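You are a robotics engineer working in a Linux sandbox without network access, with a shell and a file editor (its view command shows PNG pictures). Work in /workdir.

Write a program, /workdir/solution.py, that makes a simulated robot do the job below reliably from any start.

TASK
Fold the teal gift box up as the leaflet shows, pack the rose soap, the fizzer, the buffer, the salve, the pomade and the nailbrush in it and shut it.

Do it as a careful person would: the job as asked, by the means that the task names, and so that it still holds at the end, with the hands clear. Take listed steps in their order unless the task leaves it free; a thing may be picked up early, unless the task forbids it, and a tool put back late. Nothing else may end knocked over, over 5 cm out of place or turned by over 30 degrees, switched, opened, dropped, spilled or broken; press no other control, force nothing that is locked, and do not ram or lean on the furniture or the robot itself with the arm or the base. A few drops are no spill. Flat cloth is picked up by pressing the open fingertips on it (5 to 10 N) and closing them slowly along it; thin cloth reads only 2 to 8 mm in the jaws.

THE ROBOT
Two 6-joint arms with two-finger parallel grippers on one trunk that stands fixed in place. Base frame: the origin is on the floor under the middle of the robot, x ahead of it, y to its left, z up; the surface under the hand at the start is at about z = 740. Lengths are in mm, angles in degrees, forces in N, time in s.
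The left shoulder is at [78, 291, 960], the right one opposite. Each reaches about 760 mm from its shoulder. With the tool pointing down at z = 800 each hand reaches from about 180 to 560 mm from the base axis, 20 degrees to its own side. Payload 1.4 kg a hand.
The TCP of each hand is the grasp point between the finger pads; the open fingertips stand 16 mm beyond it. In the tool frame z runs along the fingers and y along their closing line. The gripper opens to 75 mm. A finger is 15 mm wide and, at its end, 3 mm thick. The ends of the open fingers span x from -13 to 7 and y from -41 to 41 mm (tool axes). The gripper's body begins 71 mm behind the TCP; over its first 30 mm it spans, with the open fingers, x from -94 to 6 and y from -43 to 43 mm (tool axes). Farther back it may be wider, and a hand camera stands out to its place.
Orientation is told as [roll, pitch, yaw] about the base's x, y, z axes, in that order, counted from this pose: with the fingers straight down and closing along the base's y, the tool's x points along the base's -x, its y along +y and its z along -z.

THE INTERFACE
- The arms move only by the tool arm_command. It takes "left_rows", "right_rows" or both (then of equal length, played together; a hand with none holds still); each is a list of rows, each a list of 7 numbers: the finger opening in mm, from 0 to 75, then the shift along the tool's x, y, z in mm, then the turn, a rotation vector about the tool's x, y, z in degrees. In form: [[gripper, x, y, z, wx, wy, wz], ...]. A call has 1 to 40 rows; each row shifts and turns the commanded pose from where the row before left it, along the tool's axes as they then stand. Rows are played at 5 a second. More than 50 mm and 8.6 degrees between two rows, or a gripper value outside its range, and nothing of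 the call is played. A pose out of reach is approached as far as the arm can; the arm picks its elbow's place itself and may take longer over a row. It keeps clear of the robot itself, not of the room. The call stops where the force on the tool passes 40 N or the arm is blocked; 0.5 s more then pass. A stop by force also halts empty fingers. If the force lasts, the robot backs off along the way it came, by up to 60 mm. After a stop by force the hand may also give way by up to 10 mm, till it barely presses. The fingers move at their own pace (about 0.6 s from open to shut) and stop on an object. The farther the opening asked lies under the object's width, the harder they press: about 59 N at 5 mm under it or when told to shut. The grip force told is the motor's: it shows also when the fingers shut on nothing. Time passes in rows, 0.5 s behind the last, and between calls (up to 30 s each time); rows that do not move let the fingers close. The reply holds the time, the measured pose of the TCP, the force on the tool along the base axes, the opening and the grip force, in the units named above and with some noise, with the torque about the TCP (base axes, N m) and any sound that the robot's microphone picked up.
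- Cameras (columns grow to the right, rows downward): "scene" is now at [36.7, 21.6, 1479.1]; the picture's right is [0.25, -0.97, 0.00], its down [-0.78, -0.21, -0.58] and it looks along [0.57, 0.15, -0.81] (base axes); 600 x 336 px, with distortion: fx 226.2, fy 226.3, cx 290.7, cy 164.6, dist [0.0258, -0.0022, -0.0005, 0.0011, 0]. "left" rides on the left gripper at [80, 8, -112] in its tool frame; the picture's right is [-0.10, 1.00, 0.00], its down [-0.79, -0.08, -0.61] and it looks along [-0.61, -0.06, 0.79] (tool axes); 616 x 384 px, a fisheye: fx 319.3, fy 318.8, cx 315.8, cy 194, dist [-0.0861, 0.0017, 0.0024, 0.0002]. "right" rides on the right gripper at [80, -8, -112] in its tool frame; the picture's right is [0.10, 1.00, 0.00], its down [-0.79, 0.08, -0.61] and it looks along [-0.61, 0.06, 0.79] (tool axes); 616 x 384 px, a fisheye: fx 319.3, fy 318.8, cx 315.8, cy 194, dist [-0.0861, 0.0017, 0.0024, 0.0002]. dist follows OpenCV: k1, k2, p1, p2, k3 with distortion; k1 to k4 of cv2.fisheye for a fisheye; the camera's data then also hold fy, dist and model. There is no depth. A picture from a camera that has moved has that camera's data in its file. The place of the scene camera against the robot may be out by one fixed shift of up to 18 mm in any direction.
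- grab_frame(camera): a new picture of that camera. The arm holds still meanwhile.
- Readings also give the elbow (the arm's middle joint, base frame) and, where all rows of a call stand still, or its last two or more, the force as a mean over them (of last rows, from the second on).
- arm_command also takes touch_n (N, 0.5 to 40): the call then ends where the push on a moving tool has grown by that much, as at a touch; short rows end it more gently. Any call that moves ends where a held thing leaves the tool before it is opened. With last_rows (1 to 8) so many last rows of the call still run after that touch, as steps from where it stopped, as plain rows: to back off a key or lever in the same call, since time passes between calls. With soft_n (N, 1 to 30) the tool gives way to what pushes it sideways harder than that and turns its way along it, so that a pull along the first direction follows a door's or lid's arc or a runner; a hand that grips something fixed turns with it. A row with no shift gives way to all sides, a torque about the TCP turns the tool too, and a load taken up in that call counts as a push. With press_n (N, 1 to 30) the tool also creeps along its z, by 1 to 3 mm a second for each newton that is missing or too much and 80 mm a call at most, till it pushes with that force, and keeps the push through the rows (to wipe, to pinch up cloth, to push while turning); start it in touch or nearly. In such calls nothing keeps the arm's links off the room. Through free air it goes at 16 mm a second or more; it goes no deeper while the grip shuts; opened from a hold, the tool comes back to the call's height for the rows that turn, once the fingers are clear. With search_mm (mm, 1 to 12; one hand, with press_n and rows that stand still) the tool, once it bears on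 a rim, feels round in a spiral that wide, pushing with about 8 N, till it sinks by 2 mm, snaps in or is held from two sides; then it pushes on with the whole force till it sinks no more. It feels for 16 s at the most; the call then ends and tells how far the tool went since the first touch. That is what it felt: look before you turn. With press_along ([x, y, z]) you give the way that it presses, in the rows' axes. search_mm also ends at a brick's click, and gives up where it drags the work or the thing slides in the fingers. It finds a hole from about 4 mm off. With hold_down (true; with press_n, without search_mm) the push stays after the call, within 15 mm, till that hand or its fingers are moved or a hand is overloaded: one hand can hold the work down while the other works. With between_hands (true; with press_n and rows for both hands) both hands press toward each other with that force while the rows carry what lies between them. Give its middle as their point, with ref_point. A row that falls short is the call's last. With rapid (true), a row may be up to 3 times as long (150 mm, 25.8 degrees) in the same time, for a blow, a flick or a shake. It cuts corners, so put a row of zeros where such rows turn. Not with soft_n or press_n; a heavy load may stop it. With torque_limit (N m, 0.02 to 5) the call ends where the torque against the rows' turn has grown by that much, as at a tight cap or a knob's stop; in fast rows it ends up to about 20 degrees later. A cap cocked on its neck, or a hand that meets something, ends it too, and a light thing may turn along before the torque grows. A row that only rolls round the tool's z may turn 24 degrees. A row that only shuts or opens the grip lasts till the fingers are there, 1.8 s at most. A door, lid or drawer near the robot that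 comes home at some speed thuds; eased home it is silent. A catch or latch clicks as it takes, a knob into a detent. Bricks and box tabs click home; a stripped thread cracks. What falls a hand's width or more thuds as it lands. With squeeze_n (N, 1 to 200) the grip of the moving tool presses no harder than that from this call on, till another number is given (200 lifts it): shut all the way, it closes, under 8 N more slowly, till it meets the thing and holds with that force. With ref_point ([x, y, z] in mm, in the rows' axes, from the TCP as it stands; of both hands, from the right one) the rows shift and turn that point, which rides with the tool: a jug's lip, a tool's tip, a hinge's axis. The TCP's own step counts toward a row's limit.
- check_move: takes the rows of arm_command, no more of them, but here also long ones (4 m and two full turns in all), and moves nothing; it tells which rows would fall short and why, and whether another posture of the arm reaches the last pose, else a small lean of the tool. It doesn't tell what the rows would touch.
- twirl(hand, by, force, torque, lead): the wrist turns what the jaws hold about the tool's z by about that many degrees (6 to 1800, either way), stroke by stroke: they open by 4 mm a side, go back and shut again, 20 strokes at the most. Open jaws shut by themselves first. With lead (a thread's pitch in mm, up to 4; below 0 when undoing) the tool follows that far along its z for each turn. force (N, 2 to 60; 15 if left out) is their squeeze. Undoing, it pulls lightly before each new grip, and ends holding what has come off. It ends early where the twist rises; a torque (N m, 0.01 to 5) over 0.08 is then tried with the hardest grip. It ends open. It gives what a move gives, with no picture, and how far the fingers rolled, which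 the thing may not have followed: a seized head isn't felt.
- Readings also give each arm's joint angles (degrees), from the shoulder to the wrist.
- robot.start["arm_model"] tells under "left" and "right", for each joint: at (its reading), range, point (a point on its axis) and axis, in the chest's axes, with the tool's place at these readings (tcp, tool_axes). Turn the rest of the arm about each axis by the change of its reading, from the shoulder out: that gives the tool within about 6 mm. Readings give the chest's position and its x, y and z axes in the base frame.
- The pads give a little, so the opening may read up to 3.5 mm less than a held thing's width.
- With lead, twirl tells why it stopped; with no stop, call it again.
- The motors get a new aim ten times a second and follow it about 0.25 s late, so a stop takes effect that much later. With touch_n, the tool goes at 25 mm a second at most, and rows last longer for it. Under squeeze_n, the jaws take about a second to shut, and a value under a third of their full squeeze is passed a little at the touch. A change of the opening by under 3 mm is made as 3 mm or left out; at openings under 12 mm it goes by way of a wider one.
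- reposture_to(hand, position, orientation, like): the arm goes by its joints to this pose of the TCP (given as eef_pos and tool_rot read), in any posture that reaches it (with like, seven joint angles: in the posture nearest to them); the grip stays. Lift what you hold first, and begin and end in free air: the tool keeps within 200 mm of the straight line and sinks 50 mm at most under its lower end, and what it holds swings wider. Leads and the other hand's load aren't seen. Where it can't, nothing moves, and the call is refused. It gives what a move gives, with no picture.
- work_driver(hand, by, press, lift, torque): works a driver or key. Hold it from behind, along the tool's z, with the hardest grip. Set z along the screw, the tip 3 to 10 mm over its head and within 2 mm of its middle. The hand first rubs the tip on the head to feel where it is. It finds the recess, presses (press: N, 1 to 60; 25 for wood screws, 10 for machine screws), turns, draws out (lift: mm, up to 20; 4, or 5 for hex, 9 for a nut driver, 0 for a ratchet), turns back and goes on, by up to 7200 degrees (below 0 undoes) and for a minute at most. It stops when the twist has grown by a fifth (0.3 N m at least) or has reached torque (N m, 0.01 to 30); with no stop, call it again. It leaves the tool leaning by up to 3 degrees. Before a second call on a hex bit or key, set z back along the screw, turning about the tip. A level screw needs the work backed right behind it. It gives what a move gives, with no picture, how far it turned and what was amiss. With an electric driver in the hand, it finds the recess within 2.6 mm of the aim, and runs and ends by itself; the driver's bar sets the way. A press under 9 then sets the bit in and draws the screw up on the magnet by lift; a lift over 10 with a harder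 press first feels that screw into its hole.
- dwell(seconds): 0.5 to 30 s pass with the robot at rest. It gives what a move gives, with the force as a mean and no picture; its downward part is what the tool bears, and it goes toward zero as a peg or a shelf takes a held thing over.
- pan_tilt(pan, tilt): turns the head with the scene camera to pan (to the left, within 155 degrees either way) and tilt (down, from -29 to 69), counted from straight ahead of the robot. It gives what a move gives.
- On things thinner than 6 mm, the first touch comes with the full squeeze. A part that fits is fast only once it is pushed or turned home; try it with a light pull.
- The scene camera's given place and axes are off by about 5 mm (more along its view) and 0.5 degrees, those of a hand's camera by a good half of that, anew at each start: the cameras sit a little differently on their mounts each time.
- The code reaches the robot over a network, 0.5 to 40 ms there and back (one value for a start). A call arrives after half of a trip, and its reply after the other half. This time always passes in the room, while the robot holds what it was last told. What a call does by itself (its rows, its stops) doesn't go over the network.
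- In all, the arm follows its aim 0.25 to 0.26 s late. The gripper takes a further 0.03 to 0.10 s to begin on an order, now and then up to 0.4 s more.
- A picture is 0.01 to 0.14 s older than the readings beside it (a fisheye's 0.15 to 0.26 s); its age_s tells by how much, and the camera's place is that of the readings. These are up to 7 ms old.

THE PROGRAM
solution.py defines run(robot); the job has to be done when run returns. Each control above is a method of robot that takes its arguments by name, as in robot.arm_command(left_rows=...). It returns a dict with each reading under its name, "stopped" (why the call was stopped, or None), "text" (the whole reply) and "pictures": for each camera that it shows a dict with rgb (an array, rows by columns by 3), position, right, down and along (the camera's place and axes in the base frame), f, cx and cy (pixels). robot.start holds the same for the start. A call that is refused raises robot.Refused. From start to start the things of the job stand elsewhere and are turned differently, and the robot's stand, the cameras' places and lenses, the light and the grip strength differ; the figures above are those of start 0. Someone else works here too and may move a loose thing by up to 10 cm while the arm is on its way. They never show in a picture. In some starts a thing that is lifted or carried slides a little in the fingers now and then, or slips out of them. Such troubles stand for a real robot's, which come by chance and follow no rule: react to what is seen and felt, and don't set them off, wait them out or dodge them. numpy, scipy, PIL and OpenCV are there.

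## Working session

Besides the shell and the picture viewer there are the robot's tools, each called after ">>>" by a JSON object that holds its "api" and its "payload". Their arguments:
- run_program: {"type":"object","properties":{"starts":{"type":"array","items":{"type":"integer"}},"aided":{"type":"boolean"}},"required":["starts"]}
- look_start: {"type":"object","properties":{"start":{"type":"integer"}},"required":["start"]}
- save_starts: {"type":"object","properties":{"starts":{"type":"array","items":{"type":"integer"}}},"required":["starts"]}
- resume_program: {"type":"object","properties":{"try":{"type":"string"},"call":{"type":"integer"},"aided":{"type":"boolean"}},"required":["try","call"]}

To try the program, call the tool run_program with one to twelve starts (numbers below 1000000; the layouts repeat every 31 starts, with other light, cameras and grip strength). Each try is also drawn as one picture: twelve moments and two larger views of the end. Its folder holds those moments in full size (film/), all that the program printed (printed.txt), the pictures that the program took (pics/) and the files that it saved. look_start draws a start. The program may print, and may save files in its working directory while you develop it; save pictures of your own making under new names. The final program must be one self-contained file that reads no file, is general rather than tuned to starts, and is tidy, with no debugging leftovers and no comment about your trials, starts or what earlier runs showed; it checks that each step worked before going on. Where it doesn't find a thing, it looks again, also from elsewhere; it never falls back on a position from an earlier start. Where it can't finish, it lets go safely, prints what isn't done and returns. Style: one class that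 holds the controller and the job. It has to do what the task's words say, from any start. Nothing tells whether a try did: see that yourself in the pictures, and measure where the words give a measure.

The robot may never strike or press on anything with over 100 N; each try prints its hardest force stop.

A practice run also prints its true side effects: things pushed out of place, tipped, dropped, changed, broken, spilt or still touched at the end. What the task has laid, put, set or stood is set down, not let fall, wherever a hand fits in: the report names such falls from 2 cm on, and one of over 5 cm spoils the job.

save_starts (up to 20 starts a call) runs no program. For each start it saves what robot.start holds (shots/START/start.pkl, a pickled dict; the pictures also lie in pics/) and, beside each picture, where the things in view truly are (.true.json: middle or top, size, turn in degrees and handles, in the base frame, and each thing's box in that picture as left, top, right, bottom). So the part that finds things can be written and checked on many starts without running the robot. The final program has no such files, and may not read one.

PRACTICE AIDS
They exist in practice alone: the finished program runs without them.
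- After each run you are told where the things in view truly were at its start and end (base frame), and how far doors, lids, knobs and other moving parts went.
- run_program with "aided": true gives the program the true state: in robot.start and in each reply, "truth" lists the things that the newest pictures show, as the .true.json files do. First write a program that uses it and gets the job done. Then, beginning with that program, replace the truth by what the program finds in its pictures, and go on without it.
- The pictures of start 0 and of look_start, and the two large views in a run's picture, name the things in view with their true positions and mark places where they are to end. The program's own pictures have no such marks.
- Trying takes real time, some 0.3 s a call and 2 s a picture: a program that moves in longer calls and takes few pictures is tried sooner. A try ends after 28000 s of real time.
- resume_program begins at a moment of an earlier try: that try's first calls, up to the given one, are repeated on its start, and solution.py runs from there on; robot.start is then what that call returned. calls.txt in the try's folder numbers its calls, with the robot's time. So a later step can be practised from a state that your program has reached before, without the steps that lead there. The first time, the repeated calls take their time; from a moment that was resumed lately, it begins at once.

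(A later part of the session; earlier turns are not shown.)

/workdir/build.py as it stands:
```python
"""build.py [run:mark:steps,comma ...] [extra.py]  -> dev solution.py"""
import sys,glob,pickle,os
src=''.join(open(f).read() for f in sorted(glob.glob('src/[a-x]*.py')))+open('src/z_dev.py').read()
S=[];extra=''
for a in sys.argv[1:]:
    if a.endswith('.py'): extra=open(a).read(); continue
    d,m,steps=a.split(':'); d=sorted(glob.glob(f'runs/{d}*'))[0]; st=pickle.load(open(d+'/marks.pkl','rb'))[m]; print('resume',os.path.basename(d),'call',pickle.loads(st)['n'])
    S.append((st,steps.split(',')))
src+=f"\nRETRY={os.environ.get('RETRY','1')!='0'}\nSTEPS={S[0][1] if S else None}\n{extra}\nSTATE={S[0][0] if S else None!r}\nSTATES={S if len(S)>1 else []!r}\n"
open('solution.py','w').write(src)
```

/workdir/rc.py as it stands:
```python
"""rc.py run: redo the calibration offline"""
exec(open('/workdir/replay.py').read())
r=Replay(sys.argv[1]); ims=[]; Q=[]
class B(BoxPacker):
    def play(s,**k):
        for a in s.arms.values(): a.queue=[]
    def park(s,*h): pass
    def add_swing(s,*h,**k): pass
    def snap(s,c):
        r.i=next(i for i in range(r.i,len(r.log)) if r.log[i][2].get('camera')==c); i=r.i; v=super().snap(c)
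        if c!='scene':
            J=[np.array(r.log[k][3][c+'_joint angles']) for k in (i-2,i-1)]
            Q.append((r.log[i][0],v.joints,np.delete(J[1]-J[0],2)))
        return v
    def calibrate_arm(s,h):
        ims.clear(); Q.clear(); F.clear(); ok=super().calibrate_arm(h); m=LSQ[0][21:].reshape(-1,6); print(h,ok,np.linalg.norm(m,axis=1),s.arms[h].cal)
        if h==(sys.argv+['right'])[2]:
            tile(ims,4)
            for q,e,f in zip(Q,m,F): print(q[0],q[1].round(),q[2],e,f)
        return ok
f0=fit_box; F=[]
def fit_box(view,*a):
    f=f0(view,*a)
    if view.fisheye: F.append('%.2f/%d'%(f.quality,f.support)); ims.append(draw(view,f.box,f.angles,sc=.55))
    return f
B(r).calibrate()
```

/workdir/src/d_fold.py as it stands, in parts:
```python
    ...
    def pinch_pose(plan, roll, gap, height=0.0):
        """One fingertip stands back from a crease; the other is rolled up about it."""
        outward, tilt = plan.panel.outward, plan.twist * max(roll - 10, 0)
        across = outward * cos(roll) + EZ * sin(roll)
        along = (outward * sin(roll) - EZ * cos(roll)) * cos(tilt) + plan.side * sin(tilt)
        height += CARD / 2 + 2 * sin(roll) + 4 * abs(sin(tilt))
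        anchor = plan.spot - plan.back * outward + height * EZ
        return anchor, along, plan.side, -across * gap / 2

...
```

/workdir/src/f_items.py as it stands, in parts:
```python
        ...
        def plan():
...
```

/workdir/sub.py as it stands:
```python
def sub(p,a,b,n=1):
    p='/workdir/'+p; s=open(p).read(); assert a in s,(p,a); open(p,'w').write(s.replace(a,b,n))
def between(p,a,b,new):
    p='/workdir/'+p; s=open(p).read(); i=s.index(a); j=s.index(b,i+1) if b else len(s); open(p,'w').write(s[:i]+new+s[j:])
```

```bash
cd /workdir && ls runs | tail -25; ls runs/086*/ | head -20; grep -rn "def pinch_pose" --include=*.py . | head -20; cat x1.py
```

```text
072_start31
072_start9
073_start25
074_start25
075_start31
075_start5
075_start9
076_start31
076_start5
076_start9
077_start31
078_start31
079_start31
080_start31
081_start31
082_start31
083_start12
083_start2
083_start28
083_start3
083_start7
083_start8
084_start7
085_start7
086_start7
calls.txt
film
film.png
log.pkl
marks.pkl
pics
printed.txt
solution.py
trace.txt
./src/d_fold.py:73:    def pinch_pose(plan, roll, gap, height=0.0):
./solution.py:1135:    def pinch_pose(plan, roll, gap, height=0.0):
./runs/072_start25/solution.py:1094:    def pinch_pose(plan, roll, gap, height=0.0, back=None):
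./runs/054_start17/solution.py:925:    def pinch_pose(plan, roll, gap, height=0.0, back=None):
./runs/028_start31/solution.py:829:    def pinch_pose(crease, outward, side, back, roll, gap, height=0.0):
./runs/042_start31/solution.py:876:    def pinch_pose(plan, roll, gap, height=0.0, back=None):
./runs/026_start31/solution.py:829:    def pinch_pose(crease, outward, side, back, roll, gap, height=0.0):
./runs/083_start8/solution.py:1106:    def pinch_pose(plan, roll, gap, height=0.0, back=None):
./runs/084_start7/solution.py:1128:    def pinch_pose(plan, roll, gap, height=0.0, back=None):
./runs/086_start7/solution.py:1128:    def pinch_pose(plan, roll, gap, height=0.0, back=None):
./runs/061_start31/solution.py:921:    def pinch_pose(plan, roll, gap, height=0.0, back=None):
./runs/082_start31/solution.py:1105:    def pinch_pose(plan, roll, gap, height=0.0, back=None):
./runs/072_start9/solution.py:1094:    def pinch_pose(plan, roll, gap, height=0.0, back=None):
./runs/071_start23/solution.py:934:    def pinch_pose(plan, roll, gap, height=0.0, back=None):
./runs/057_start31/solution.py:925:    def pinch_pose(plan, roll, gap, height=0.0, back=None):
./runs/075_start31/solution.py:1104:    def pinch_pose(plan, roll, gap, height=0.0, back=None):
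./runs/031_start31/solution.py:832:    def pinch_pose(crease, outward, side, back, roll, gap, height=0.0):
./runs/039_start31/solution.py:855:    def pinch_pose(plan, roll, gap, height=0.0, back=None):
./runs/025_start31/solution.py:825:    def pinch_pose(crease, outward, side, back, roll, gap, height=0.0):
./runs/068_start31/solution.py:934:    def pinch_pose(plan, roll, gap, height=0.0, back=None):
def fw(d):
    global QUIET
    h=d.lid_hand; name="far wing"; QUIET=True
    def show(tag):
        A=d.arms[h]; p,R=d.pose(h); I=np.linalg.inv(A.box); g=d.opening(h); a,b=place(I,p+R[:,1]*g/2),place(I,p-R[:,1]*g/2)
        d.robot.new.pop('box',0); print(' |%s a%.0f/%.1f e%.1f g%.0f f%.0f %s'%(tag,a[0],a[2],b[2],g,d.reading[h+'_finger_force'],d.robot.news().replace('far wing=','w')),end='')
    L=lambda dip,gap:-np.degrees(dip/gap)
    for i,(dip0,dip1,sq) in enumerate(V):
      try:
        if i==0 or abs((d.box-d.station(name))*[200,200,0,1]).max()>18:
            d.slide_tray(name); plan=d.plan_pinch(h,name,125); pose=partial(d.pinch_pose,plan); d.hover(h,*pose(*ABOVE),opening=75.0); d.look(h)
        plan.back=5.0; gap=55.0; d.robot.news()
        print('\nV',dip0,dip1,sq,end='')
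        d.add_reach(h,*pose(L(dip0,gap),gap,8),opening=gap,step=10.0); d.reach(h,*pose(L(dip0,gap),gap,7),step=10.0); d.settle(h,2.5)
        d.add_reach(h,*pose(L(dip0,gap),gap),push=-4.0*EZ,step=1.2); d.reach(h,*pose(L(dip0,gap),gap),push=-20.0*EZ,step=6.0); show('down')
        d.reach(h,*pose(L(dip1,44),44),opening=27,squeeze=sq); d.wait(); show('shut')
        for roll in (0,7):
            d.reach(h,*pose(roll,d.opening(h)+2),step=4.0); show(roll)
        if d.opening(h)>32:
            plan.back=0.0; d.reach(h,*pose(7,39),opening=22,squeeze=24.0); d.wait(); show('hard')
            d.reach(h,*pose(10,39),step=5.0,squeeze=15.0); show(10)
        print('  ==> HELD' if d.opening(h)>32 else '  ==> lost',end='')
        d.reach(h,*pose(-5,d.opening(h)+2),step=5.0); d.reach(h,*pose(0,52,3),opening=52,push=0*EZ); d.reach(h,*pose(*ABOVE),opening=75.0); d.look(h); print(' ',d.robot.seen['box'],d.robot.seen.get(name),end='')
      except RuntimeError as e: print('ERR',e); d.let_go(); d.find_box()
    QUIET=False
V=[(3,3,13),(4,4,13),(2,3,13),(5,5,13),(3,4,17),(2,2,24),(3,3,10),(4,3,17)]
```

```bash
cd /workdir && sed -n 1127,1140p runs/086_start7/solution.py; grep -n "^ABOVE" runs/086_start7/solution.py; cat runs/086_start7/trace.txt | cut -c1-400
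```

```text
    @staticmethod
    def pinch_pose(plan, roll, gap, height=0.0, back=None):
        """One fingertip stands back from a crease; the other is rolled up about it."""
        outward, tilt = plan.panel.outward, plan.twist * max(roll - 10, 0)
        across = outward * cos(roll) + EZ * sin(roll)
        along = (outward * sin(roll) - EZ * cos(roll)) * cos(tilt) + plan.side * sin(tilt)
        height += CARD / 2 + 2 * sin(roll) + 4 * abs(sin(tilt))
        anchor = plan.spot - (back or plan.back) * outward + height * EZ
        return anchor, along, plan.side, -across * gap / 2

    @staticmethod
    def pinch_gap(plan, roll, angle):
        """The opening at which such a pinch holds its panel at an angle."""
        ahead = angle - roll
67:ABOVE = 0.0, 75.0, 65.0, 45.0  # roll, opening, height and offset of a pinch held over its crease

== fw 713
V 3 3 13 |down a140/-0.3 e2.7 g54 f0  |shut a135/0.9 e3.4 g46 f11  |0 a134/3.1 e3.0 g46 f11 w4 |7 a134/8.9 e3.5 g45 f9 w12 |hard a133/8.0 e3.3 g38 f20 w10 |10 a132/10.3 e3.6 g38 f16 w13  ==> HELD  [ 413. -104.   -1.    0.] -0.1
V 4 4 13 |down a142/-1.4 e2.6 g56 f0  |shut a136/-1.3 e1.4 g41 f14  |0 a135/2.9 e2.1 g41 f13 w5 |7 a135/8.0 e2.5 g41 f12 w12 |hard a135/6.8 e1.8 g38 f20  |10 a134/9.5 e2.5 g38 f15 w14  ==> HELD  [ 415. -103.   -1.    0.] 0.0
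V 2 3 13 |down a142/0.4 e2.3 g54 f0  |shut a134/-1.1 e1.7 g44 f12  |0 a133/2.7 e2.6 g44 f12 w4 |7 a133/8.2 e2.7 g44 f10 w12 |hard a132/7.3 e2.6 g38 f20 w10 |10 a131/9.7 e2.9 g38 f15 w13  ==> HELD  [ 413. -103.   -1.    0.] 0.0
V 5 5 13 |down a142/-0.3 e4.2 g54 f0  |shut a137/-0.2 e2.3 g35 f12  |0 a135/4.8 e3.2 g35 f12 w5 |7 a125/6.7 e2.9 g25 f0 w0  ==> lost  [ 417. -102.   -1.    0.] 0.0
V 3 4 17 |down a143/-0.6 e2.1 g54 f0  |shut a139/0.0 e2.7 g42 f14  |0 a136/3.3 e2.5 g42 f13 w5 |7 a136/8.9 e3.0 g42 f14 w12 |hard a135/7.0 e2.0 g38 f20 w10 |10 a134/9.5 e2.6 g38 f16 w13  ==> HELD  [ 419. -101.   -2.    0.] 0.0
V 2 2 24 |down a144/0.8 e2.3 g54 f0  |shut a131/1.4 e2.4 g35 f20  |0 a131/4.3 e3.2 g35 f20 w4 |7 a130/9.3 e4.0 g35 f26 w11 |hard a122/5.0 e2.4 g22 f0 w0 |10 a121/6.6 e2.9 g22 f0   ==> lost  [422. -99.  -2.   0.] 0.0
V 3 3 10 |down a141/-0.8 e2.4 g54 f0  |shut a135/0.2 e2.6 g45 f9  |0 a134/2.5 e2.5 g45 f10 w4 |7 a134/8.5 e3.1 g44 f8 w11 |hard a116/4.2 e2.1 g22 f0 w0 |10 a115/5.5 e2.3 g22 f0   ==> lost  [429. -96.  -3.   0.] 0.4
V 4 3 17 |down a88/2.1 e-1.4 g56 f0  |shut a90/2.9 e0.7 g44 f15  |0 a91/2.7 e3.2 g44 f14 w4 |7 a89/2.3 e7.8 g44 f15 w12 |hard a93/2.3 e4.2 g22 f0 w0 |10 a92/2.4 e5.4 g22 f0   ==> lost  [ 414. -105.   -1.    0.] 0.2== end 870
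mishaps []
last {'box': array([ 414., -105.,   -1.,    0.]), 'near front ear': 90, 'rim': 83, 'front wall': 89, 'inner wall': 96, 'far front ear': 90, 'far wall': 89, 'near wall': 89, 'far back ear': 78, 'near back ear': 76, 'near wing': 91, 'far wing': 0}
```

```bash
cd /workdir && cat > /tmp/e.py <<'EOF'
from sub import *
sub('src/d_fold.py','def pinch_pose(plan, roll, gap, height=0.0):','def pinch_pose(plan, roll, gap, height=0.0, back=None):')
sub('src/d_fold.py','plan.spot - plan.back * outward','plan.spot - (back or plan.back) * outward')
EOF
PYTHONPATH=/workdir python3 /tmp/e.py; python3 build.py; (N=30 python3 mock.py 2 > /tmp/m2 &  N=30 python3 mock.py 28 > /tmp/m28; wait); cat /tmp/m2 /tmp/m28 | cut -c1-220
```

```text
== clear_table 34 z-4 p-22 g0/28 f0# nai l [330 322] > [470 370] p-22  r19/20 z-4
 z-4 p14 g0/42 f0# pom l [540 148] > [400 370] p14  r20/20 z-4
 z-4 p14 g0/24 f0# buf l [571 340] > [330 410] p14  r20/16 z-4
 z-4 p38 g0/36 f0# sal r [ 697 -213] > [ 330 -360] p38  r14/12 z-4
 p8 g0/24 f0# buf l [330 410] > [430  28] p8  r17/14 . 496 go_above l at 40 111 73 e -0 -0 -0 F 0 -0 -0 g0/0 f0 
 p2 g0/42 f0# pom l [400 370] > [375  33] p2  r20/16 . 513 go_above l at -0 34 73 e -0 -0 -0 F 0 -0 -0 g0/0 f0 
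 p8 g0/28 f0# nai l [470 370] > [320  27] p8  r17/10 . 530 go_above l at -55 30 73 e -0 0 -0 F 0 -0 -0 g0/0 f0 
 p8 g0/36 f0# fiz r [ 527 -429] > [429 -35] p8  r19/4 . 549 go_above r at 54 -38 73 e -0 0 -0 F 0 0 -0 g0/0 f0 
 p8 g0/34 f0# ros r [ 428 -426] > [375 -29] p8  r20/14 . 566 go_above r at -0 -32 73 e -0 0 -0 F 0 0 -0 g0/0 f0 
 p8 g0/36 f0# sal r [ 330 -360] > [321 -35] p8  r15/4 . 583 go_above r at -54 -38 73 e -0 0 -0 F -0 0 -0 g0/0 f0 
c290 {right box: (-4, 19, rim)} [roll_in:1353, fold_front:1418]
c300 {hands: 10} [lock_tabs:1388, fold_front:1419]
c302 {hands: 14, right box: (-5, 25, front wall)} [lock_tabs:1392, fold_front:1419]
c303 {hands: 14} [lock_tabs:1393, fold_front:1419]
c304 {hands: 15, right box: (2, 25, front wall)} [lock_tabs:1395, fold_front:1419]
c306 {hands: 16} [lock_tabs:1393, fold_front:1419]
c307 {hands: 16, right box: (2, 25, front wall)} [lock_tabs:1395, fold_front:1419]
c308 {hands: 13} [lock_tabs:1399, fold_front:1419]
c374 {left table: 19} [pry:1212, pinch:1191]
c375 {left table: 21} [pinch:1197, fold:1244 far wing]
c444 {right box: (-2, 16, front wall)} [raise_back_wall:1496, attempt:1921 back_wall]
c445 {left box: (1, 16, flap)} [raise_back_wall:1498, attempt:1921 back_wall]
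c446 {right box: (-2, 28, inner wall)} [raise_back_wall:1500, attempt:1921 back_wall]
c599 {right box: (2, 17, flap)} [tuck_flap:1582, shut:1610]
c602 {right box: (-6, 17, flap)} [press_lid:1595, tuck_flap:1590]
c603 {right box: (-5, 44, flap)} [lift:880, press_lid:1597]
calls 607 time 1193 warnings 16
== clear_table 32 z-4 p8 g0/42 f0# pom l [449 242] > [530 280] p8  r20/20 z-4
 z-4 p8 g0/36 f0# sal r [ 478 -344] > [ 510 -390] p8  r20/20 z-4
 z-4 p26 g0/34 f0# ros r [ 609 -392] > [ 400 -380] p26  r20/20 z-4
 z-4 p26 g0/56 f0# buf l [633 307] > [440 280] p26 X r20/20 z-4
 p8 g0/24 f0# buf l [440 280] > [457  28] p8  r20/14 . 527 go_above l at 55 -31 73 e -0 0 -0 F 0 0 -0 g0/0 f0 
 p2 g0/42 f0# pom l [530 280] > [402  33] p2  r20/16 . 544 go_above l at -0 -34 73 e -0 0 -0 F 0 0 -0 g0/0 f0 
 p8 g0/28 f0# nai l [456 390] > [347  27] p8  r20/10 . 561 go_above l at -55 -30 73 e -0 0 -0 F 0 0 -0 g0/0 f0 
 p20 g0/36 f0# fiz r [ 469 -455] > [456 -35] p20  r20/11 . 580 go_above r at 59 115 73 e -0 -0 -0 F -0 -0 0 g0/0 f0 
 p8 g0/34 f0# ros r [ 400 -380] > [402 -29] p8  r20/14 . 597 go_above r at -0 32 73 e -0 -0 -0 F -0 -0 -0 g0/0 f0 
 p8 g0/36 f0# sal r [ 510 -390] > [348 -35] p8  r20/4 . 614 go_above r at -54 38 73 e -0 -0 -0 F -0 -0 -0 g0/0 f0 
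c159 {left box: (-4, 38, far wall)} [slide_blank:1125, fold_side_wall:1256 near wall]
c161 {left box: (-1, 38, far wall)} [lift:880, slide_blank:1130]
c224 {left box: (-1, 33, near wall)} [slide_blank:1125, fold_ears:1293]
c310 {left box: (-4, 18, rim)} [roll_in:1353, fold_front:1418]
c319 {hands: 19} [lock_tabs:1383, fold_front:1419]
c322 {hands: 10, left box: (-5, 24, rim)} [lock_tabs:1392, fold_front:1419]
c323 {hands: 10} [lock_tabs:1393, fold_front:1419]
c324 {hands: 11, left box: (2, 24, rim)} [lock_tabs:1395, fold_front:1419]
c326 {hands: 12} [lock_tabs:1393, fold_front:1419]
c327 {hands: 12, left box: (2, 24, rim)} [lock_tabs:1395, fold_front:1419]
c328 {hands: 9} [lock_tabs:1399, fold_front:1419]
c403 {right table: 19} [pry:1212, pinch:1191]
c404 {right table: 21} [pinch:1197, fold:1244 far wing]
c473 {left box: (-2, 17, front wall)} [raise_back_wall:1496, attempt:1921 back_wall]
c474 {right box: (1, 17, flap)} [raise_back_wall:1498, attempt:1921 back_wall]
c475 {left box: (-2, 29, inner wall)} [raise_back_wall:1500, attempt:1921 back_wall]
c628 {left box: (2, 16, flap)} [tuck_flap:1582, shut:1610]
c631 {left box: (-6, 16, flap)} [press_lid:1595, tuck_flap:1590]
c632 {left box: (-5, 45, flap)} [lift:880, press_lid:1597]
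calls 636 time 1250 warnings 19
```

```bash
cd /workdir && for d in runs/083*; do echo $d $(tail -1 $d/calls.txt | cut -c1-60) $(stat -c %y $d/calls.txt | cut -c1-19); done; stat -c '%n %y' runs/082*/calls.txt runs/084*/calls.txt; (timeout 500 python3 rc.py 072_start31 2>&1 | tail -16 | cut -c1-200)
```

```text
runs/083_start12 768 1476.4 s arm_command 1970-01-01 00:00:00
runs/083_start2 673 1292.6 s arm_command 1970-01-01 00:00:00
runs/083_start28 424 736.0 s arm_command 1970-01-01 00:00:00
runs/083_start3 668 1248.8 s arm_command 1970-01-01 00:00:00
runs/083_start7 1366 2498.1 s arm_command 1970-01-01 00:00:00
runs/083_start8 790 1601.3 s arm_command 1970-01-01 00:00:00
runs/082_start31/calls.txt 1970-01-01 00:00:00.000000000 +0000
runs/084_start7/calls.txt 1970-01-01 00:00:00.000000000 +0000
left True [3.2 2.8 2.7 1.4 3.4 1.4 1.9 3.3 4.4 2.5 3.7 1.7] [ 0.5  0.   0.4 -3.4  1.3 -0.1 -7.8 -7.6  2.8  0.  -1.1  0.   0.2  0.4  0.7 -0.1 -0.2 -0.2  2.3  1.2  3.4]
right True [ 5.7  2.1  1.8  2.5  2.1  4.7  2.1  5.7  2.2  1.4 16.9  4.1] [ -0.3   0.3   0.   -3.5  -0.9   2.4 -13.8  -8.3   3.   -0.1  -1.4   0.1   0.1   0.4   0.7  -0.2   0.    0.1  -0.8  -2.7  -4.8]
53 [31. 56. 57. 80. 54. 78.] [0. 0. 0. 0. 0. 0.] [ 2.4 -4.4  0.3  2.6 -1.1 -0.3] 0.98/114
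56 [ 46.  10. 136.   7.  92. 113.] [ 0.   0.  -0.1  0.   0.   0. ] [ 0.7 -1.6  0.1 -0.2 -0.8  0.9] 0.98/76
59 [ 58.  25.  94.  58. 103. 113.] [0. 0. 0. 0. 0. 0.] [-1.1 -0.4 -0.1  0.6 -1.1  0.4] 1.00/92
62 [22. 35. 97. 43. 70. 98.] [0. 0. 0. 0. 0. 0.] [-0.9  0.6  0.5 -1.1  1.7  0.8] 0.98/60
65 [ 55.  42.  72.  68. 112.  23.] [ 0.   0.   0.   0.  -0.1  0. ] [ 0.1  1.1  0.4  0.4 -1.  -1.5] 0.99/114
68 [ 24.  18. 120.  32.  60.  19.] [-0.1  0.   0.   0.1  0.   0. ] [-1.4  0.5 -0.9 -1.9  0.2  3.9] 0.98/122
71 [ 53.  17. 121.  28. 117.  -1.] [0. 0. 0. 0. 0. 0.] [ 0.4  1.5 -0.7 -0.3 -0.3 -1.2] 0.98/110
74 [ 45.  56.  60.  60.  61. -17.] [ 0.  -0.1  0.   0.   0.1  0. ] [-4.2 -0.9  2.3  0.4 -1.4  2.6] 1.00/81
77 [ 48.  18. 130.  -5.  92. -74.] [ 0.   0.   0.   0.1  0.1 -0.2] [0.7 0.6 0.8 0.8 1.6 0.4] 1.00/89
80 [ 55.  38.  88.  51. 110. -80.] [0. 0. 0. 0. 0. 0.] [ 0.1  0.5  0.2 -0.5  1.  -0.7] 0.99/104
83 [ 51.  70.  31.  79.  83. -92.] [-0.1  0.  -0.1  0.   0.1  0. ] [13.9 -5.5 -5.5  1.3  2.1 -5.1] 0.95/99
86 [  26.   30.   91.   54.   69. -107.] [0. 0. 0. 0. 0. 0.] [-0.6  2.3  0.1 -1.   0.6  3.2] 0.98/124
```

>>> {"api": "run_program", "payload": {"starts": [33,59,6,21], "aided": true}}

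```text
start 33: the program ran to its end; ended at 2167 s after 1141 calls; force stops 0; side effects: none; picture: runs/087_start33/film.png
truly, at the start (base frame, mm): teal gift box middle [447.0, -156.0, 741.0], turned 22.0 degrees; rose soap middle [428.0, -426.0, 750.0], turned 95.0 degrees; teal gift box inside top [446.0, -154.0, 743.0], turned 22.0 degrees; fizzer middle [527.0, -429.0, 750.0], turned -99.0 degrees; buffer middle [571.0, 340.0, 750.0], turned 3.0 degrees; salve middle [697.0, -213.0, 749.0], turned -26.0 degrees; pomade middle [540.0, 148.0, 749.0], turned -155.0 degrees; nailbrush middle [330.0, 322.0, 750.0], turned -87.0 degrees; teal gift box left side middle [334.0, -200.0, 741.0], turned to 0.0 degrees (shut 90.0, open 0.0); teal gift box left back ear middle [295.0, -102.0, 741.0], turned to 0.0 degrees (shut 90.0, open 0.0); teal gift box left front ear middle [373.0, -300.0, 741.0], turned to -0.0 degrees (shut 90.0, open 0.0); teal gift box back wall middle [407.0, -57.0, 741.0], turned to -0.0 degrees (shut 90.0, open 0.0); teal gift box front wall middle [486.0, -255.0, 741.0], turned to -0.0 degrees (shut 90.0, open 0.0); teal gift box wall top middle [496.0, -281.0, 741.0], turned to -0.0 degrees (shut 90.0, open 0.0); teal gift box inner wall middle [506.0, -306.0, 741.0], turned to -0.0 degrees (shut 90.0, open 0.0); teal gift box left lid wing middle [266.0, -1.0, 741.0], turned to 0.0 degrees (shut 90.0, open 0.0)
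truly, at the end (base frame, mm): teal gift box middle [397.0, -90.0, 741.0], turned 0.0 degrees; teal gift box inside top [397.0, -89.0, 743.0], turned 0.0 degrees; buffer middle [453.0, -69.0, 753.0], turned -90.0 degrees; pomade middle [395.0, -56.0, 752.0], turned 146.0 degrees; nailbrush middle [339.0, -60.0, 753.0], turned 89.0 degrees; teal gift box left front ear middle [330.0, -168.0, 766.0], turned to 89.6 degrees (shut 90.0, open 0.0); teal gift box wall top middle [397.0, -169.0, 791.0], turned to 87.9 degrees (shut 90.0, open 0.0); teal gift box front wall middle [397.0, -172.0, 766.0], turned to 89.4 degrees (shut 90.0, open 0.0); teal gift box inner wall middle [397.0, -165.0, 767.0], turned to 91.2 degrees (shut 90.0, open 0.0)
truly, parts that move: teal gift box left side turns from 90 (shut) to 0 (open) degrees: 0 at the start, 0 to 135.9 on the way, 89.2 at the end; teal gift box left back ear turns from 90 (shut) to 0 (open) degrees: 0 at the start, -2.7 to 172 on the way, 89.6 at the end; teal gift box left front ear turns from 90 (shut) to 0 (open) degrees: -0 at the start, -2.7 to 146.5 on the way, 89.6 at the end; teal gift box back wall turns from 90 (shut) to 0 (open) degrees: -0 at the start, -1 to 90.6 on the way, 87.6 at the end; teal gift box front wall turns from 90 (shut) to 0 (open) degrees: -0 at the start, -1 to 92.4 on the way, 89.4 at the end; teal gift box wall top turns from 90 (shut) to 0 (open) degrees: -0 at the start, -0.4 to 89.4 on the way, 87.9 at the end; teal gift box inner wall turns from 90 (shut) to 0 (open) degrees: -0 at the start, -0 to 125.8 on the way, 91.2 at the end; teal gift box left lid wing turns from 90 (shut) to 0 (open) degrees: 0 at the start, 0 to 161.5 on the way, 89.5 at the end
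DONE

start 59: the program ran to its end; ended at 2764 s after 1454 calls; force stops 0; side effects: none; picture: runs/087_start59/film.png
truly, at the start (base frame, mm): teal gift box middle [505.0, -15.0, 741.0], turned -159.0 degrees; rose soap middle [609.0, -392.0, 750.0], turned -147.0 degrees; teal gift box inside top [505.0, -16.0, 743.0], turned -159.0 degrees; fizzer middle [469.0, -455.0, 750.0], turned -122.0 degrees; buffer middle [633.0, 307.0, 750.0], turned 84.0 degrees; salve middle [478.0, -344.0, 749.0], turned -129.0 degrees; pomade middle [449.0, 242.0, 749.0], turned -97.0 degrees; nailbrush middle [456.0, 390.0, 750.0], turned -78.0 degrees; teal gift box right side middle [392.0, -59.0, 741.0], turned to 0.0 degrees (shut 90.0, open 0.0); teal gift box right back ear middle [431.0, -157.0, 741.0], turned to 0.0 degrees (shut 90.0, open 0.0); teal gift box right front ear middle [353.0, 41.0, 741.0], turned to -0.0 degrees (shut 90.0, open 0.0); teal gift box right lid wing middle [478.0, -251.0, 741.0], turned to 0.0 degrees (shut 90.0, open 0.0); teal gift box back wall middle [543.0, -114.0, 741.0], turned to -0.0 degrees (shut 90.0, open 0.0); teal gift box lid middle [580.0, -208.0, 741.0], turned to 0.0 degrees (shut 90.0, open 0.0); teal gift box front wall middle [466.0, 84.0, 741.0], turned to -0.0 degrees (shut 90.0, open 0.0); teal gift box wall top middle [456.0, 110.0, 741.0], turned to -0.0 degrees (shut 90.0, open 0.0)
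truly, at the end (base frame, mm): teal gift box middle [393.0, 36.0, 741.0], turned 179.0 degrees; teal gift box lid flap middle [394.0, 122.0, 817.0], turned to -16.2 degrees (shut 90.0, open 0.0)
truly, parts that move: teal gift box right side turns from 90 (shut) to 0 (open) degrees: 0 at the start, 0 to 137.4 on the way, 89.2 at the end; teal gift box right back ear turns from 90 (shut) to 0 (open) degrees: 0 at the start, -6 to 172 on the way, 89.5 at the end; teal gift box right front ear turns from 90 (shut) to 0 (open) degrees: -0 at the start, -6 to 147 on the way, 89.6 at the end; teal gift box right lid wing turns from 90 (shut) to 0 (open) degrees: 0 at the start, 0 to 161.4 on the way, 90.3 at the end; teal gift box back wall turns from 90 (shut) to 0 (open) degrees: -0 at the start, -0.2 to 90.6 on the way, 86.9 at the end; teal gift box lid turns from 90 (shut) to 0 (open) degrees: 0 at the start, -0.9 to 90.8 on the way, 86.3 at the end; teal gift box front wall turns from 90 (shut) to 0 (open) degrees: -0 at the start, -0.7 to 90.8 on the way, 89.4 at the end; teal gift box wall top turns from 90 (shut) to 0 (open) degrees: -0 at the start, -0.1 to 91.2 on the way, 87.3 at the end
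FAILED in shut 1454 AssertionError('gave up') 95 inspect: the pomade is not where ; 1198 shut: the lid does not stay sh; 1263 shut: the lid does not stay sh; 1299 bring_lid_over: the lid does not come ov; 1349 bring_lid_over: the lid does not come ov; 1425 shut: the box is not where it ; 1437 shut: the box is not where it ; 1449 shut: the box is not where it

start 6: the program ran to its end; ended at 2238 s after 1238 calls; force stops 0; side effects: none; picture: runs/087_start6/film.png
truly, at the start (base frame, mm): teal gift box middle [511.0, -13.0, 741.0], turned 39.0 degrees; rose soap middle [574.0, -257.0, 750.0], turned -83.0 degrees; teal gift box inside top [510.0, -11.0, 743.0], turned 39.0 degrees; fizzer middle [617.0, -390.0, 750.0], turned 33.0 degrees; buffer middle [708.0, 405.0, 750.0], turned -138.0 degrees; salve middle [491.0, -360.0, 749.0], turned 77.0 degrees; pomade middle [430.0, 360.0, 749.0], turned -123.0 degrees; nailbrush middle [607.0, 370.0, 750.0], turned -174.0 degrees; teal gift box lid flap middle [322.0, 225.0, 741.0], turned to 0.0 degrees (shut 90.0, open 0.0); teal gift box right lid wing middle [466.0, 221.0, 741.0], turned to 0.0 degrees (shut 90.0, open 0.0); teal gift box lid middle [382.0, 149.0, 741.0], turned to -0.0 degrees (shut 90.0, open 0.0); teal gift box left front ear middle [484.0, -172.0, 741.0], turned to -0.0 degrees (shut 90.0, open 0.0)
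truly, at the end (base frame, mm): teal gift box middle [396.0, -85.0, 741.0], turned -2.0 degrees; rose soap middle [392.0, -104.0, 753.0], turned -92.0 degrees; teal gift box inside top [396.0, -83.0, 743.0], turned -2.0 degrees; fizzer middle [449.0, -110.0, 753.0], turned 88.0 degrees; buffer middle [452.0, -58.0, 753.0], turned 87.0 degrees; salve middle [335.0, -109.0, 752.0], turned 169.0 degrees; pomade middle [395.0, -51.0, 752.0], turned 146.0 degrees; nailbrush middle [338.0, -55.0, 753.0], turned 88.0 degrees; teal gift box lid flap middle [403.0, 175.0, 860.0], turned to 54.4 degrees (shut 90.0, open 0.0); teal gift box wall top middle [392.0, -194.0, 786.0], turned to 42.1 degrees (shut 90.0, open 0.0); teal gift box inner wall middle [393.0, -170.0, 795.0], turned to 67.9 degrees (shut 90.0, open 0.0); teal gift box left front ear middle [322.0, -165.0, 770.0], turned to 82.8 degrees (shut 90.0, open 0.0); teal gift box front wall middle [393.0, -181.0, 762.0], turned to 56.1 degrees (shut 90.0, open 0.0); teal gift box left lid wing middle [309.0, 102.0, 821.0], turned to 91.1 degrees (shut 90.0, open 0.0)
truly, parts that move: teal gift box lid flap turns from 90 (shut) to 0 (open) degrees: 0 at the start, 0 to 105.3 on the way, 54.4 at the end; teal gift box right lid wing turns from 90 (shut) to 0 (open) degrees: 0 at the start, 0 to 166.7 on the way, 91.6 at the end; teal gift box lid turns from 90 (shut) to 0 (open) degrees: -0 at the start, -0.4 to 12.4 on the way, -0.3 at the end; teal gift box left front ear turns from 90 (shut) to 0 (open) degrees: -0 at the start, -6.7 to 144.7 on the way, 82.8 at the end; teal gift box back wall turns from 90 (shut) to 0 (open) degrees: -0 at the start, -0.4 to 90.6 on the way, 32.4 at the end; teal gift box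 left back ear turns from 90 (shut) to 0 (open) degrees: 0 at the start, -6.7 to 172 on the way, 91.5 at the end; teal gift box right back ear turns from 90 (shut) to 0 (open) degrees: 0 at the start, -24.9 to 172 on the way, 91.2 at the end; teal gift box left lid wing turns from 90 (shut) to 0 (open) degrees: 0 at the start, 0 to 162.3 on the way, 91.1 at the end
FAILED in shut 1238 AssertionError('gave up') 1143 square_rim: the box is not where it ; 1162 take_tray: the box is not where it ; 1177 find_box: the box cannot be found; 1191 find_box: the box cannot be found; 1205 find_box: the box cannot be found; 1219 find_box: the box cannot be found; 1233 find_box: the box cannot be found

start 21: the program ran to its end; ended at 2233 s after 1215 calls; force stops 0; side effects: none; picture: runs/087_start21/film.png
truly, at the start (base frame, mm): teal gift box middle [424.0, -57.0, 741.0], turned 14.0 degrees; rose soap middle [290.0, -409.0, 750.0], turned -100.0 degrees; teal gift box inside top [423.0, -55.0, 743.0], turned 14.0 degrees; fizzer middle [593.0, -316.0, 750.0], turned -7.0 degrees; buffer middle [432.0, 324.0, 750.0], turned 82.0 degrees; salve middle [365.0, -339.0, 749.0], turned 76.0 degrees; pomade middle [294.0, 325.0, 749.0], turned 81.0 degrees; nailbrush middle [393.0, 405.0, 750.0], turned -23.0 degrees; teal gift box left side middle [306.0, -86.0, 741.0], turned to 0.0 degrees (shut 90.0, open 0.0); teal gift box left front ear middle [331.0, -190.0, 741.0], turned to -0.0 degrees (shut 90.0, open 0.0); teal gift box left lid wing middle [266.0, 121.0, 741.0], turned to 0.0 degrees (shut 90.0, open 0.0); teal gift box left back ear middle [281.0, 17.0, 741.0], turned to 0.0 degrees (shut 90.0, open 0.0); teal gift box front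 wall middle [449.0, -160.0, 741.0], turned to -0.0 degrees (shut 90.0, open 0.0); teal gift box lid middle [375.0, 144.0, 741.0], turned to 0.0 degrees (shut 90.0, open 0.0); teal gift box wall top middle [455.0, -187.0, 741.0], turned to -0.0 degrees (shut 90.0, open 0.0); teal gift box back wall middle [399.0, 46.0, 741.0], turned to -0.0 degrees (shut 90.0, open 0.0)
truly, at the end (base frame, mm): teal gift box middle [391.0, -113.0, 741.0], turned -2.0 degrees; rose soap middle [388.0, -125.0, 753.0], turned -91.0 degrees; teal gift box inside top [391.0, -112.0, 743.0], turned -2.0 degrees; fizzer middle [444.0, -139.0, 753.0], turned 89.0 degrees; buffer middle [445.0, -78.0, 753.0], turned -90.0 degrees; salve middle [332.0, -139.0, 752.0], turned 165.0 degrees; pomade middle [390.0, -68.0, 752.0], turned 79.0 degrees; nailbrush middle [333.0, -73.0, 753.0], turned -94.0 degrees; teal gift box wall top middle [388.0, -192.0, 791.0], turned to 87.4 degrees (shut 90.0, open 0.0); teal gift box left front ear middle [321.0, -189.0, 766.0], turned to 89.6 degrees (shut 90.0, open 0.0); teal gift box front wall middle [388.0, -195.0, 766.0], turned to 89.4 degrees (shut 90.0, open 0.0); teal gift box inner wall middle [389.0, -188.0, 767.0], turned to 91.7 degrees (shut 90.0, open 0.0); teal gift box right front ear middle [456.0, -194.0, 767.0], turned to 89.6 degrees (shut 90.0, open 0.0)
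truly, parts that move: teal gift box left side turns from 90 (shut) to 0 (open) degrees: 0 at the start, 0 to 140.2 on the way, 89.2 at the end; teal gift box left front ear turns from 90 (shut) to 0 (open) degrees: -0 at the start, -11.7 to 144.6 on the way, 89.6 at the end; teal gift box left lid wing turns from 90 (shut) to 0 (open) degrees: 0 at the start, 0 to 164.9 on the way, 91.4 at the end; teal gift box left back ear turns from 90 (shut) to 0 (open) degrees: 0 at the start, -11.7 to 172 on the way, 91.1 at the end; teal gift box front wall turns from 90 (shut) to 0 (open) degrees: -0 at the start, -0.2 to 92.9 on the way, 89.4 at the end; teal gift box lid turns from 90 (shut) to 0 (open) degrees: 0 at the start, -1.1 to 41.4 on the way, 31.7 at the end; teal gift box wall top turns from 90 (shut) to 0 (open) degrees: -0 at the start, -0.4 to 88.8 on the way, 87.4 at the end; teal gift box back wall turns from 90 (shut) to 0 (open) degrees: -0 at the start, -0.7 to 90.6 on the way, 88.2 at the end
FAILED in shut 1215 AssertionError('gave up') 1021 fetch: the rose soap cannot be ; 1126 bring_lid_over: the lid does not come ov; 1140 find_box: the box cannot be found; 1154 find_box: the box cannot be found; 1168 find_box: the box cannot be found; 1182 find_box: the box cannot be found; 1196 find_box: the box cannot be found; 1210 find_box: the box cannot be found
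```

```bash
cd /workdir; cp -r src /workdir/bak_087; for s in 33 59; do echo "#### $s"; sed -n '/== shut/,$p' runs/087_start$s/trace.txt | cut -c1-200 | head -75; done
```

```text
#### 33
== shut 1067 . 1068 take_tray r at 2 -78 93 e 2 -0 -0 F -0 1 -2 g45/45 f0 
 look 1070 r q0.98 
 . 1071 take_tray r at 1 -77 23 e 1 1 5 F -0 1 -7 g45/45 f0 
 . 1072 take_tray r at 1 -77 23 e 1 1 5 F -0 1 -10 g45/45 f0 
 . 1073 take_tray r at 1 -77 23 e 1 1 5 F -0 2 -13 g45/45 f0 
 . 1074 take_tray r at 1 -77 22 e 1 1 4 F -0 2 -15 g45/45 f0 
 . 1075 grip r at -3 -82 6 e -3 -3 -12 F -0 1 -6 g9/0 f35 box=381,-11,y-1,t0 inner wall=106
 . 1076 take_tray r at 2 -81 10 e 2 -3 -8 F 1 -0 1 g9/0 f34 box=398,-86,y0,t1
 look 1078 r q1.00 
 . 1079 leave_tray r at -2 -79 8 e 2 -4 -8 F 1 -0 1 g9/0 f35 
 . 1080 grip r at -2 -80 7 e 2 -4 -8 F 1 -0 1 g30/30 f0 rim=72
 . 1081 leave_tray r at -5 -82 86 e -0 -6 -0 F 0 -0 2 g30/30 f0 
 . 1083 square_rim r at 1 -80 79 e 1 -2 -1 F -0 1 -4 g0/0 f0 
 look 1085 r q1.00 
 . 1086 square_rim r at 1 -78 59 e 1 -0 -1 F -0 1 -4 g0/0 f0 
 . 1087 square_rim r at 1 -77 60 e 1 0 -0 F -0 1 -3 g0/0 f0 
 . 1088 square_rim r at 1 -78 59 e 1 -0 -1 F -0 1 -3 g0/0 f0 
 . 1089 square_rim r at -2 -78 55 e -1 -1 5 F 0 2 -13 g0/0 f0 
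 . 1090 square_rim r at -2 -78 54 e -1 0 4 F -0 1 -22 g0/0 f0 rim=76 inner wall=103
 . 1091 square_rim r at -2 -78 53 e -2 -1 3 F -0 1 -29 g0/0 f0 rim=79 inner wall=100
 . 1092 square_rim r at -5 -78 49 e -5 -1 -1 F -0 0 -32 g0/0 f0 rim=86 inner wall=94
 . 1093 square_rim r at -6 -78 47 e -5 -0 -3 F -1 0 -34 g0/0 f0 rim=89 inner wall=91 near wall=89
 . 1094 square_rim r at 2 -77 80 e 3 0 -1 F -0 -0 2 g0/0 f0 rim=88
 . 1095 bring_lid_over r at 1 -85 85 e 1 -2 -2 F 1 1 -0 g0/0 f0 
 look 1097 r q0.94 back wall~34(33) lid~-3(0) 
 . 1098 bring_lid_over r at 1 -80 57 e 1 -1 -3 F 0 2 -2 g0/0 f0 
 . 1099 bring_lid_over r at -2 -79 56 e -2 -0 -4 F 1 2 -1 g0/0 f0 
 . 1100 bring_lid_over r at -1 -79 59 e -1 -0 -1 F 0 2 -1 g0/0 f0 
 . 1101 bring_lid_over r at 1 -80 62 e 1 -1 2 F 0 1 -1 g0/0 f0 
 . 1102 bring_lid_over r at 3 -82 50 e 3 -3 -2 F 0 3 -7 g0/0 f0 
 . 1103 bring_lid_over r at 2 -81 50 e 2 -2 -2 F 0 4 -20 g0/0 f0 
 . 1104 bring_lid_over l at -2 308 113 e -2 -0 -1 F 0 -1 0 g0/0 f0 
 . 1105 bring_lid_over l at -2 246 81 e -2 -1 -3 F 1 -1 -0 g0/0 f0 
 . 1107 bring_lid_over l at -3 -22 99 e -3 -4 0 F -0 0 -2 g0/0 f0 lid=65
 . 1108 bring_lid_over r at 2 -81 51 e 2 -2 -1 F 0 2 -1 g0/0 f1 
 . 1109 bring_lid_over r at 0 -122 125 e 0 -2 -0 F -0 1 -1 g0/0 f0 back wall=90
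 look 1111 r q0.96 lid~66(65) 
 . 1112 grip r at -0 -124 127 e 1 -2 1 F -0 1 -2 g32/32 f0 
 . 1113 tuck_flap r at 1 -80 120 e 1 -2 -1 F -1 1 -3 g26/26 f0 
 . 1114 tuck_flap r at 0 -77 120 e 0 1 -2 F -0 0 -2 g26/26 f0 
 . 1115 tuck_flap r at 0 -79 121 e 0 -2 -1 F -0 -0 1 g26/26 f0 
 . 1116 tuck_flap r at -0 -78 122 e -0 -1 0 F -0 0 -0 g26/26 f0 
 . 1117 tuck_flap r at 1 -80 100 e 1 -2 -2 F 0 1 -2 g26/26 f0 lid=69
 . 1118 tuck_flap l at -3 -18 123 e -3 -1 -2 F -0 2 2 g0/0 f0 
 . 1119 tuck_flap l at -2 86 41 e -2 -0 -1 F -0 -1 -1 g0/0 f0 
 . 1120 tuck_flap r at 1 -81 85 e 1 -5 -3 F 0 3 -2 g31/31 f1 flap=64 back wall=88 lid=74
 . 1121 tuck_flap r at 1 -79 82 e 1 -6 -3 F 0 3 -2 g31/31 f1 flap=70
 . 1122 tuck_flap r at 0 -75 80 e 0 -6 -4 F 0 4 -2 g31/30 f1 flap=80
 . 1123 tuck_flap r at -0 -74 78 e -0 -7 -5 F 0 5 -1 g28/29 f2 flap=85 lid=76
 . 1124 tuck_flap r at -0 -73 77 e -0 -7 -7 F -0 5 -2 g28/29 f1 flap=88
 . 1125 tuck_flap r at -1 -73 77 e -0 -6 -6 F 0 6 -2 g28/29 f2 
 . 1126 tuck_flap r at -0 -72 77 e -0 -6 -6 F -0 6 -3 g28/29 f2 flap=91
 . 1127 tuck_flap r at -1 -71 76 e -1 -5 -7 F -0 7 -3 g28/29 f2 flap=94
 . 1128 tuck_flap r at -0 -71 59 e -0 -2 -3 F 0 6 -1 g28/29 f2 flap=100 lid=82
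 . 1129 press_lid r at 2 -55 49 e 2 -3 -2 F -0 1 -4 g50/50 f0 box=397,-90,y0,t0 flap=86 far back ear=90 lid=94
 . 1130 insist r at 2 -54 48 e 2 -2 -3 F -1 1 -3 g50/50 f0 
 . 1131 insist r at 0 -54 49 e 0 -2 -2 F -1 1 -2 g50/50 f0 near back ear=90
 . 1132 insist r at -1 -53 49 e -1 -1 -2 F -1 1 -2 g50/50 f0 
 . 1133 insist r at -4 -54 49 e -4 -2 -2 F -1 1 -1 g50/50 f0 
 . 1134 press_lid r at 1 -56 110 e 1 -4 -0 F 0 -0 0 g50/50 f0 
 . 1135 tuck_flap l at -3 126 74 e -3 1 -1 F -0 2 0 g0/0 f0 
 . 1137 shut r at 2 -55 110 e 2 -3 -0 F 0 -0 1 g50/50 f0 far wall=90
 look 1140 r q0.98 lid~96(94) 
== end 1141
mishaps []
last {'box': array([397., -90.,   0.,   0.]), 'far wall': 90, 'far front ear': 91, 'far back ear': 90, 'near wall': 89, 'near front ear': 90, 'near back ear': 90, 'lid': 94, 'inner wall': 91, 'rim': 8
#### 59
== shut 1123 . 1124 take_tray l at 2 -78 96 e 2 0 3 F 0 0 -3 g45/45 f0 
 look 1126 l q0.98 
 . 1127 take_tray l at 0 -79 24 e 0 -1 6 F -0 0 -6 g45/45 f0 
 . 1128 take_tray l at 0 -78 24 e 0 0 6 F -0 1 -8 g45/45 f0 
 . 1129 take_tray l at 0 -78 24 e 0 0 6 F -0 1 -11 g45/45 f0 
 . 1130 take_tray l at 1 -78 24 e 1 0 6 F -0 2 -13 g45/45 f0 
 . 1131 grip l at -3 -77 5 e -3 1 -13 F -0 0 -6 g9/0 f26 box=395,3,y-179,t0
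 . 1132 take_tray l at 5 -80 15 e 5 -2 -3 F 0 1 1 g9/0 f27 box=396,86,y180,t3 inner wall=106 rim=74
 look 1134 l q0.92 
 . 1135 leave_tray l at -2 -78 8 e 5 -2 -3 F 0 1 1 g9/0 f27 
 . 1136 grip l at -2 -79 8 e 5 -3 -3 F 0 1 1 g30/30 f0 box=396,87,y180,t0
 . 1137 leave_tray l at -7 -79 86 e -1 -3 3 F 0 0 1 g30/30 f0 
 . 1139 square_rim l at 1 -78 83 e 1 -0 3 F -0 1 -5 g0/0 f0 
 look 1141 l q0.99 
 . 1142 square_rim l at 1 -77 63 e 1 0 3 F -0 1 -5 g0/0 f0 
 . 1143 square_rim l at -1 -78 60 e -1 0 -0 F -0 1 -4 g0/0 f0 
 . 1144 square_rim l at 3 -78 61 e 3 -1 1 F 0 1 -2 g0/0 f0 
 . 1145 square_rim l at 0 -77 61 e 0 0 1 F -1 1 -3 g0/0 f0 
 . 1146 square_rim l at -0 -77 57 e -0 0 7 F 0 1 -11 g0/0 f0 
 . 1147 square_rim l at -1 -76 56 e -1 1 6 F 0 1 -21 g0/0 f0 
 . 1148 square_rim l at -2 -76 55 e -2 2 6 F 0 1 -28 g0/0 f0 rim=78 inner wall=100
 . 1149 square_rim l at -5 -76 52 e -4 1 2 F -0 0 -31 g0/0 f0 rim=83 inner wall=96
 . 1150 square_rim l at -5 -77 50 e -5 1 0 F -0 0 -34 g0/0 f0 rim=88 inner wall=92
 . 1151 square_rim l at -1 -76 84 e -0 1 3 F 0 -0 1 g0/0 f0 far wall=89
 . 1152 bring_lid_over l at -0 -83 89 e -0 0 2 F 1 -0 1 g0/0 f0 
 look 1154 l q0.97 back wall~30(32) lid~2(-0) 
 . 1155 bring_lid_over l at 1 -79 63 e 1 -0 3 F 0 2 -2 g0/0 f0 
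 . 1156 bring_lid_over l at -1 -79 59 e -1 -0 -1 F 0 2 -1 g0/0 f0 
 . 1157 bring_lid_over l at -2 -79 60 e -2 -0 0 F 0 2 -1 g0/0 f0 
 . 1158 bring_lid_over l at -1 -79 60 e -1 -0 -0 F 0 2 -1 g0/0 f0 
 . 1159 bring_lid_over l at -2 -79 53 e -2 -0 1 F 1 2 -6 g0/0 f0 
 . 1160 bring_lid_over l at -3 -78 53 e -3 1 1 F 1 3 -19 g0/0 f0 
 . 1161 bring_lid_over r at 4 308 115 e 4 -0 2 F 0 -1 -0 g0/0 f0 
 . 1162 bring_lid_over r at 1 247 84 e 1 -1 2 F 1 -1 0 g0/0 f0 
 . 1164 bring_lid_over r at 1 -22 103 e 1 -4 4 F -0 -2 -4 g0/0 f0 lid=63
 . 1165 bring_lid_over l at -2 -78 54 e -2 1 2 F 0 1 -1 g0/0 f0 
 . 1166 bring_lid_over l at 0 -121 128 e 0 -1 3 F -0 1 -1 g0/0 f0 back wall=91
 look 1168 l q0.95 lid~64(63) 
 . 1169 grip l at -0 -123 129 e 0 -0 3 F -0 0 -1 g32/32 f0 
 . 1170 tuck_flap l at 1 -75 134 e 1 -0 3 F -0 1 -4 g25/25 f0 
 . 1171 tuck_flap l at 2 -74 134 e 2 1 3 F 0 1 -4 g25/25 f0 
 . 1172 tuck_flap l at -1 -76 129 e -1 -1 -2 F 0 1 -1 g25/25 f0 
 . 1173 tuck_flap l at -0 -75 133 e -0 0 3 F 0 0 0 g25/25 f0 
 . 1174 tuck_flap l at 0 -79 106 e 0 -1 2 F 0 2 -3 g25/25 f0 lid=67
 . 1175 tuck_flap r at 2 -19 127 e 2 -1 2 F 0 -0 -0 g0/0 f0 
 . 1176 tuck_flap r at 3 84 45 e 3 -2 3 F 1 -2 -1 g0/0 f0 
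 . 1177 tuck_flap r at 3 85 44 e 3 -1 2 F 1 -1 -0 g0/0 f0 flap=62 back wall=87 lid=75
 . 1178 tuck_flap r at 4 87 43 e 4 1 1 F 0 -1 -1 g0/0 f0 flap=68 near back ear=90 far back ear=90 lid=77
 . 1179 tuck_flap r at 3 90 40 e 3 4 -2 F 1 -2 -1 g0/0 f0 box=396,82,y180,t0 flap=70
 . 1180 tuck_flap r at 3 92 38 e 3 6 -4 F 1 -2 -0 g0/0 f0 box=397,80,y179,t0 flap=76
 . 1181 tuck_flap r at 4 93 38 e 4 7 -4 F 1 -1 -0 g0/0 f0 
 . 1182 tuck_flap r at 4 94 36 e 4 8 -6 F 1 -1 0 g0/0 f0 box=396,78,y180,t0
 . 1183 tuck_flap r at 4 96 34 e 4 10 -8 F 1 -1 -0 g0/0 f0 box=396,75,y180,t0
 . 1184 tuck_flap r at 5 97 34 e 5 11 -8 F 1 -1 -1 g0/0 f0 flap=78
 . 1185 tuck_flap r at 4 100 32 e 5 14 -10 F 1 -1 -0 g0/0 f0 box=396,72,y-180,t0
 . 1186 tuck_flap l at -0 -60 71 e -0 10 9 F 1 5 -2 g28/29 f1 box=396,70,y-180,t0 flap=82 lid=79
 . 1187 press_lid r at 2 89 37 e 2 3 -5 F 1 -2 1 g0/0 f0 box=396,80,y179,t0 flap=30 back wall=90
 . 1188 insist l at 1 -50 58 e 1 2 7 F 0 1 -11 g50/50 f1 flap=19
 . 1189 insist l at 1 -50 58 e 1 2 7 F 0 1 -12 g50/50 f1 
 . 1190 insist l at 1 -50 58 e 1 2 7 F 0 1 -13 g50/50 f0 
 . 1191 insist l at 1 -50 58 e 1 2 7 F 0 1 -13 g50/50 f1 
 . 1192 press_lid l at -1 -52 111 e -0 1 1 F 1 -1 2 g50/50 f0 box=396,82,y179,t0 flap=36 back wall=87 lid=71
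 . 1193 tuck_flap r at 3 124 77 e 3 -1 2 F 1 0 -0 g0/0 f0 
 . 1195 shut l at 1 -51 112 e 1 1 2 F 0 -0 0 g50/50 f1 
 look 1198 l q0.87 lid~76(71) 
Could not shut: the lid does not stay shut

 MISHAP 1198 the lid does not stay shut [('shut', 1621)]
 . 1199 release r at -133 579 254 e 1 -2 0 F 0 0 -1 g0/0 f0 
 . 1200 release r at -136 576 286 e 1 -2 2 F 0 0 -2 g0/0 f0 
 . 1201 release l at -0 -45 109 e -0 1 -0 F 0 -0 0 g50/50 f0 
 . 1202 release l at 0 -75 137 e 0 -0 2 F 0 -0 2 g50/50 f0 lid=62
 F397,79/-1 . 1207 square_rim l at 1 -78 80 e 1 0 0 F -0 0 -4 g0/0 f41 lid=50
 look 1209 l q0.97 
 . 1210 square_rim l at 1 -78 62 e 1 -0 2 F -0 1 -5 g0/0 f41 
```

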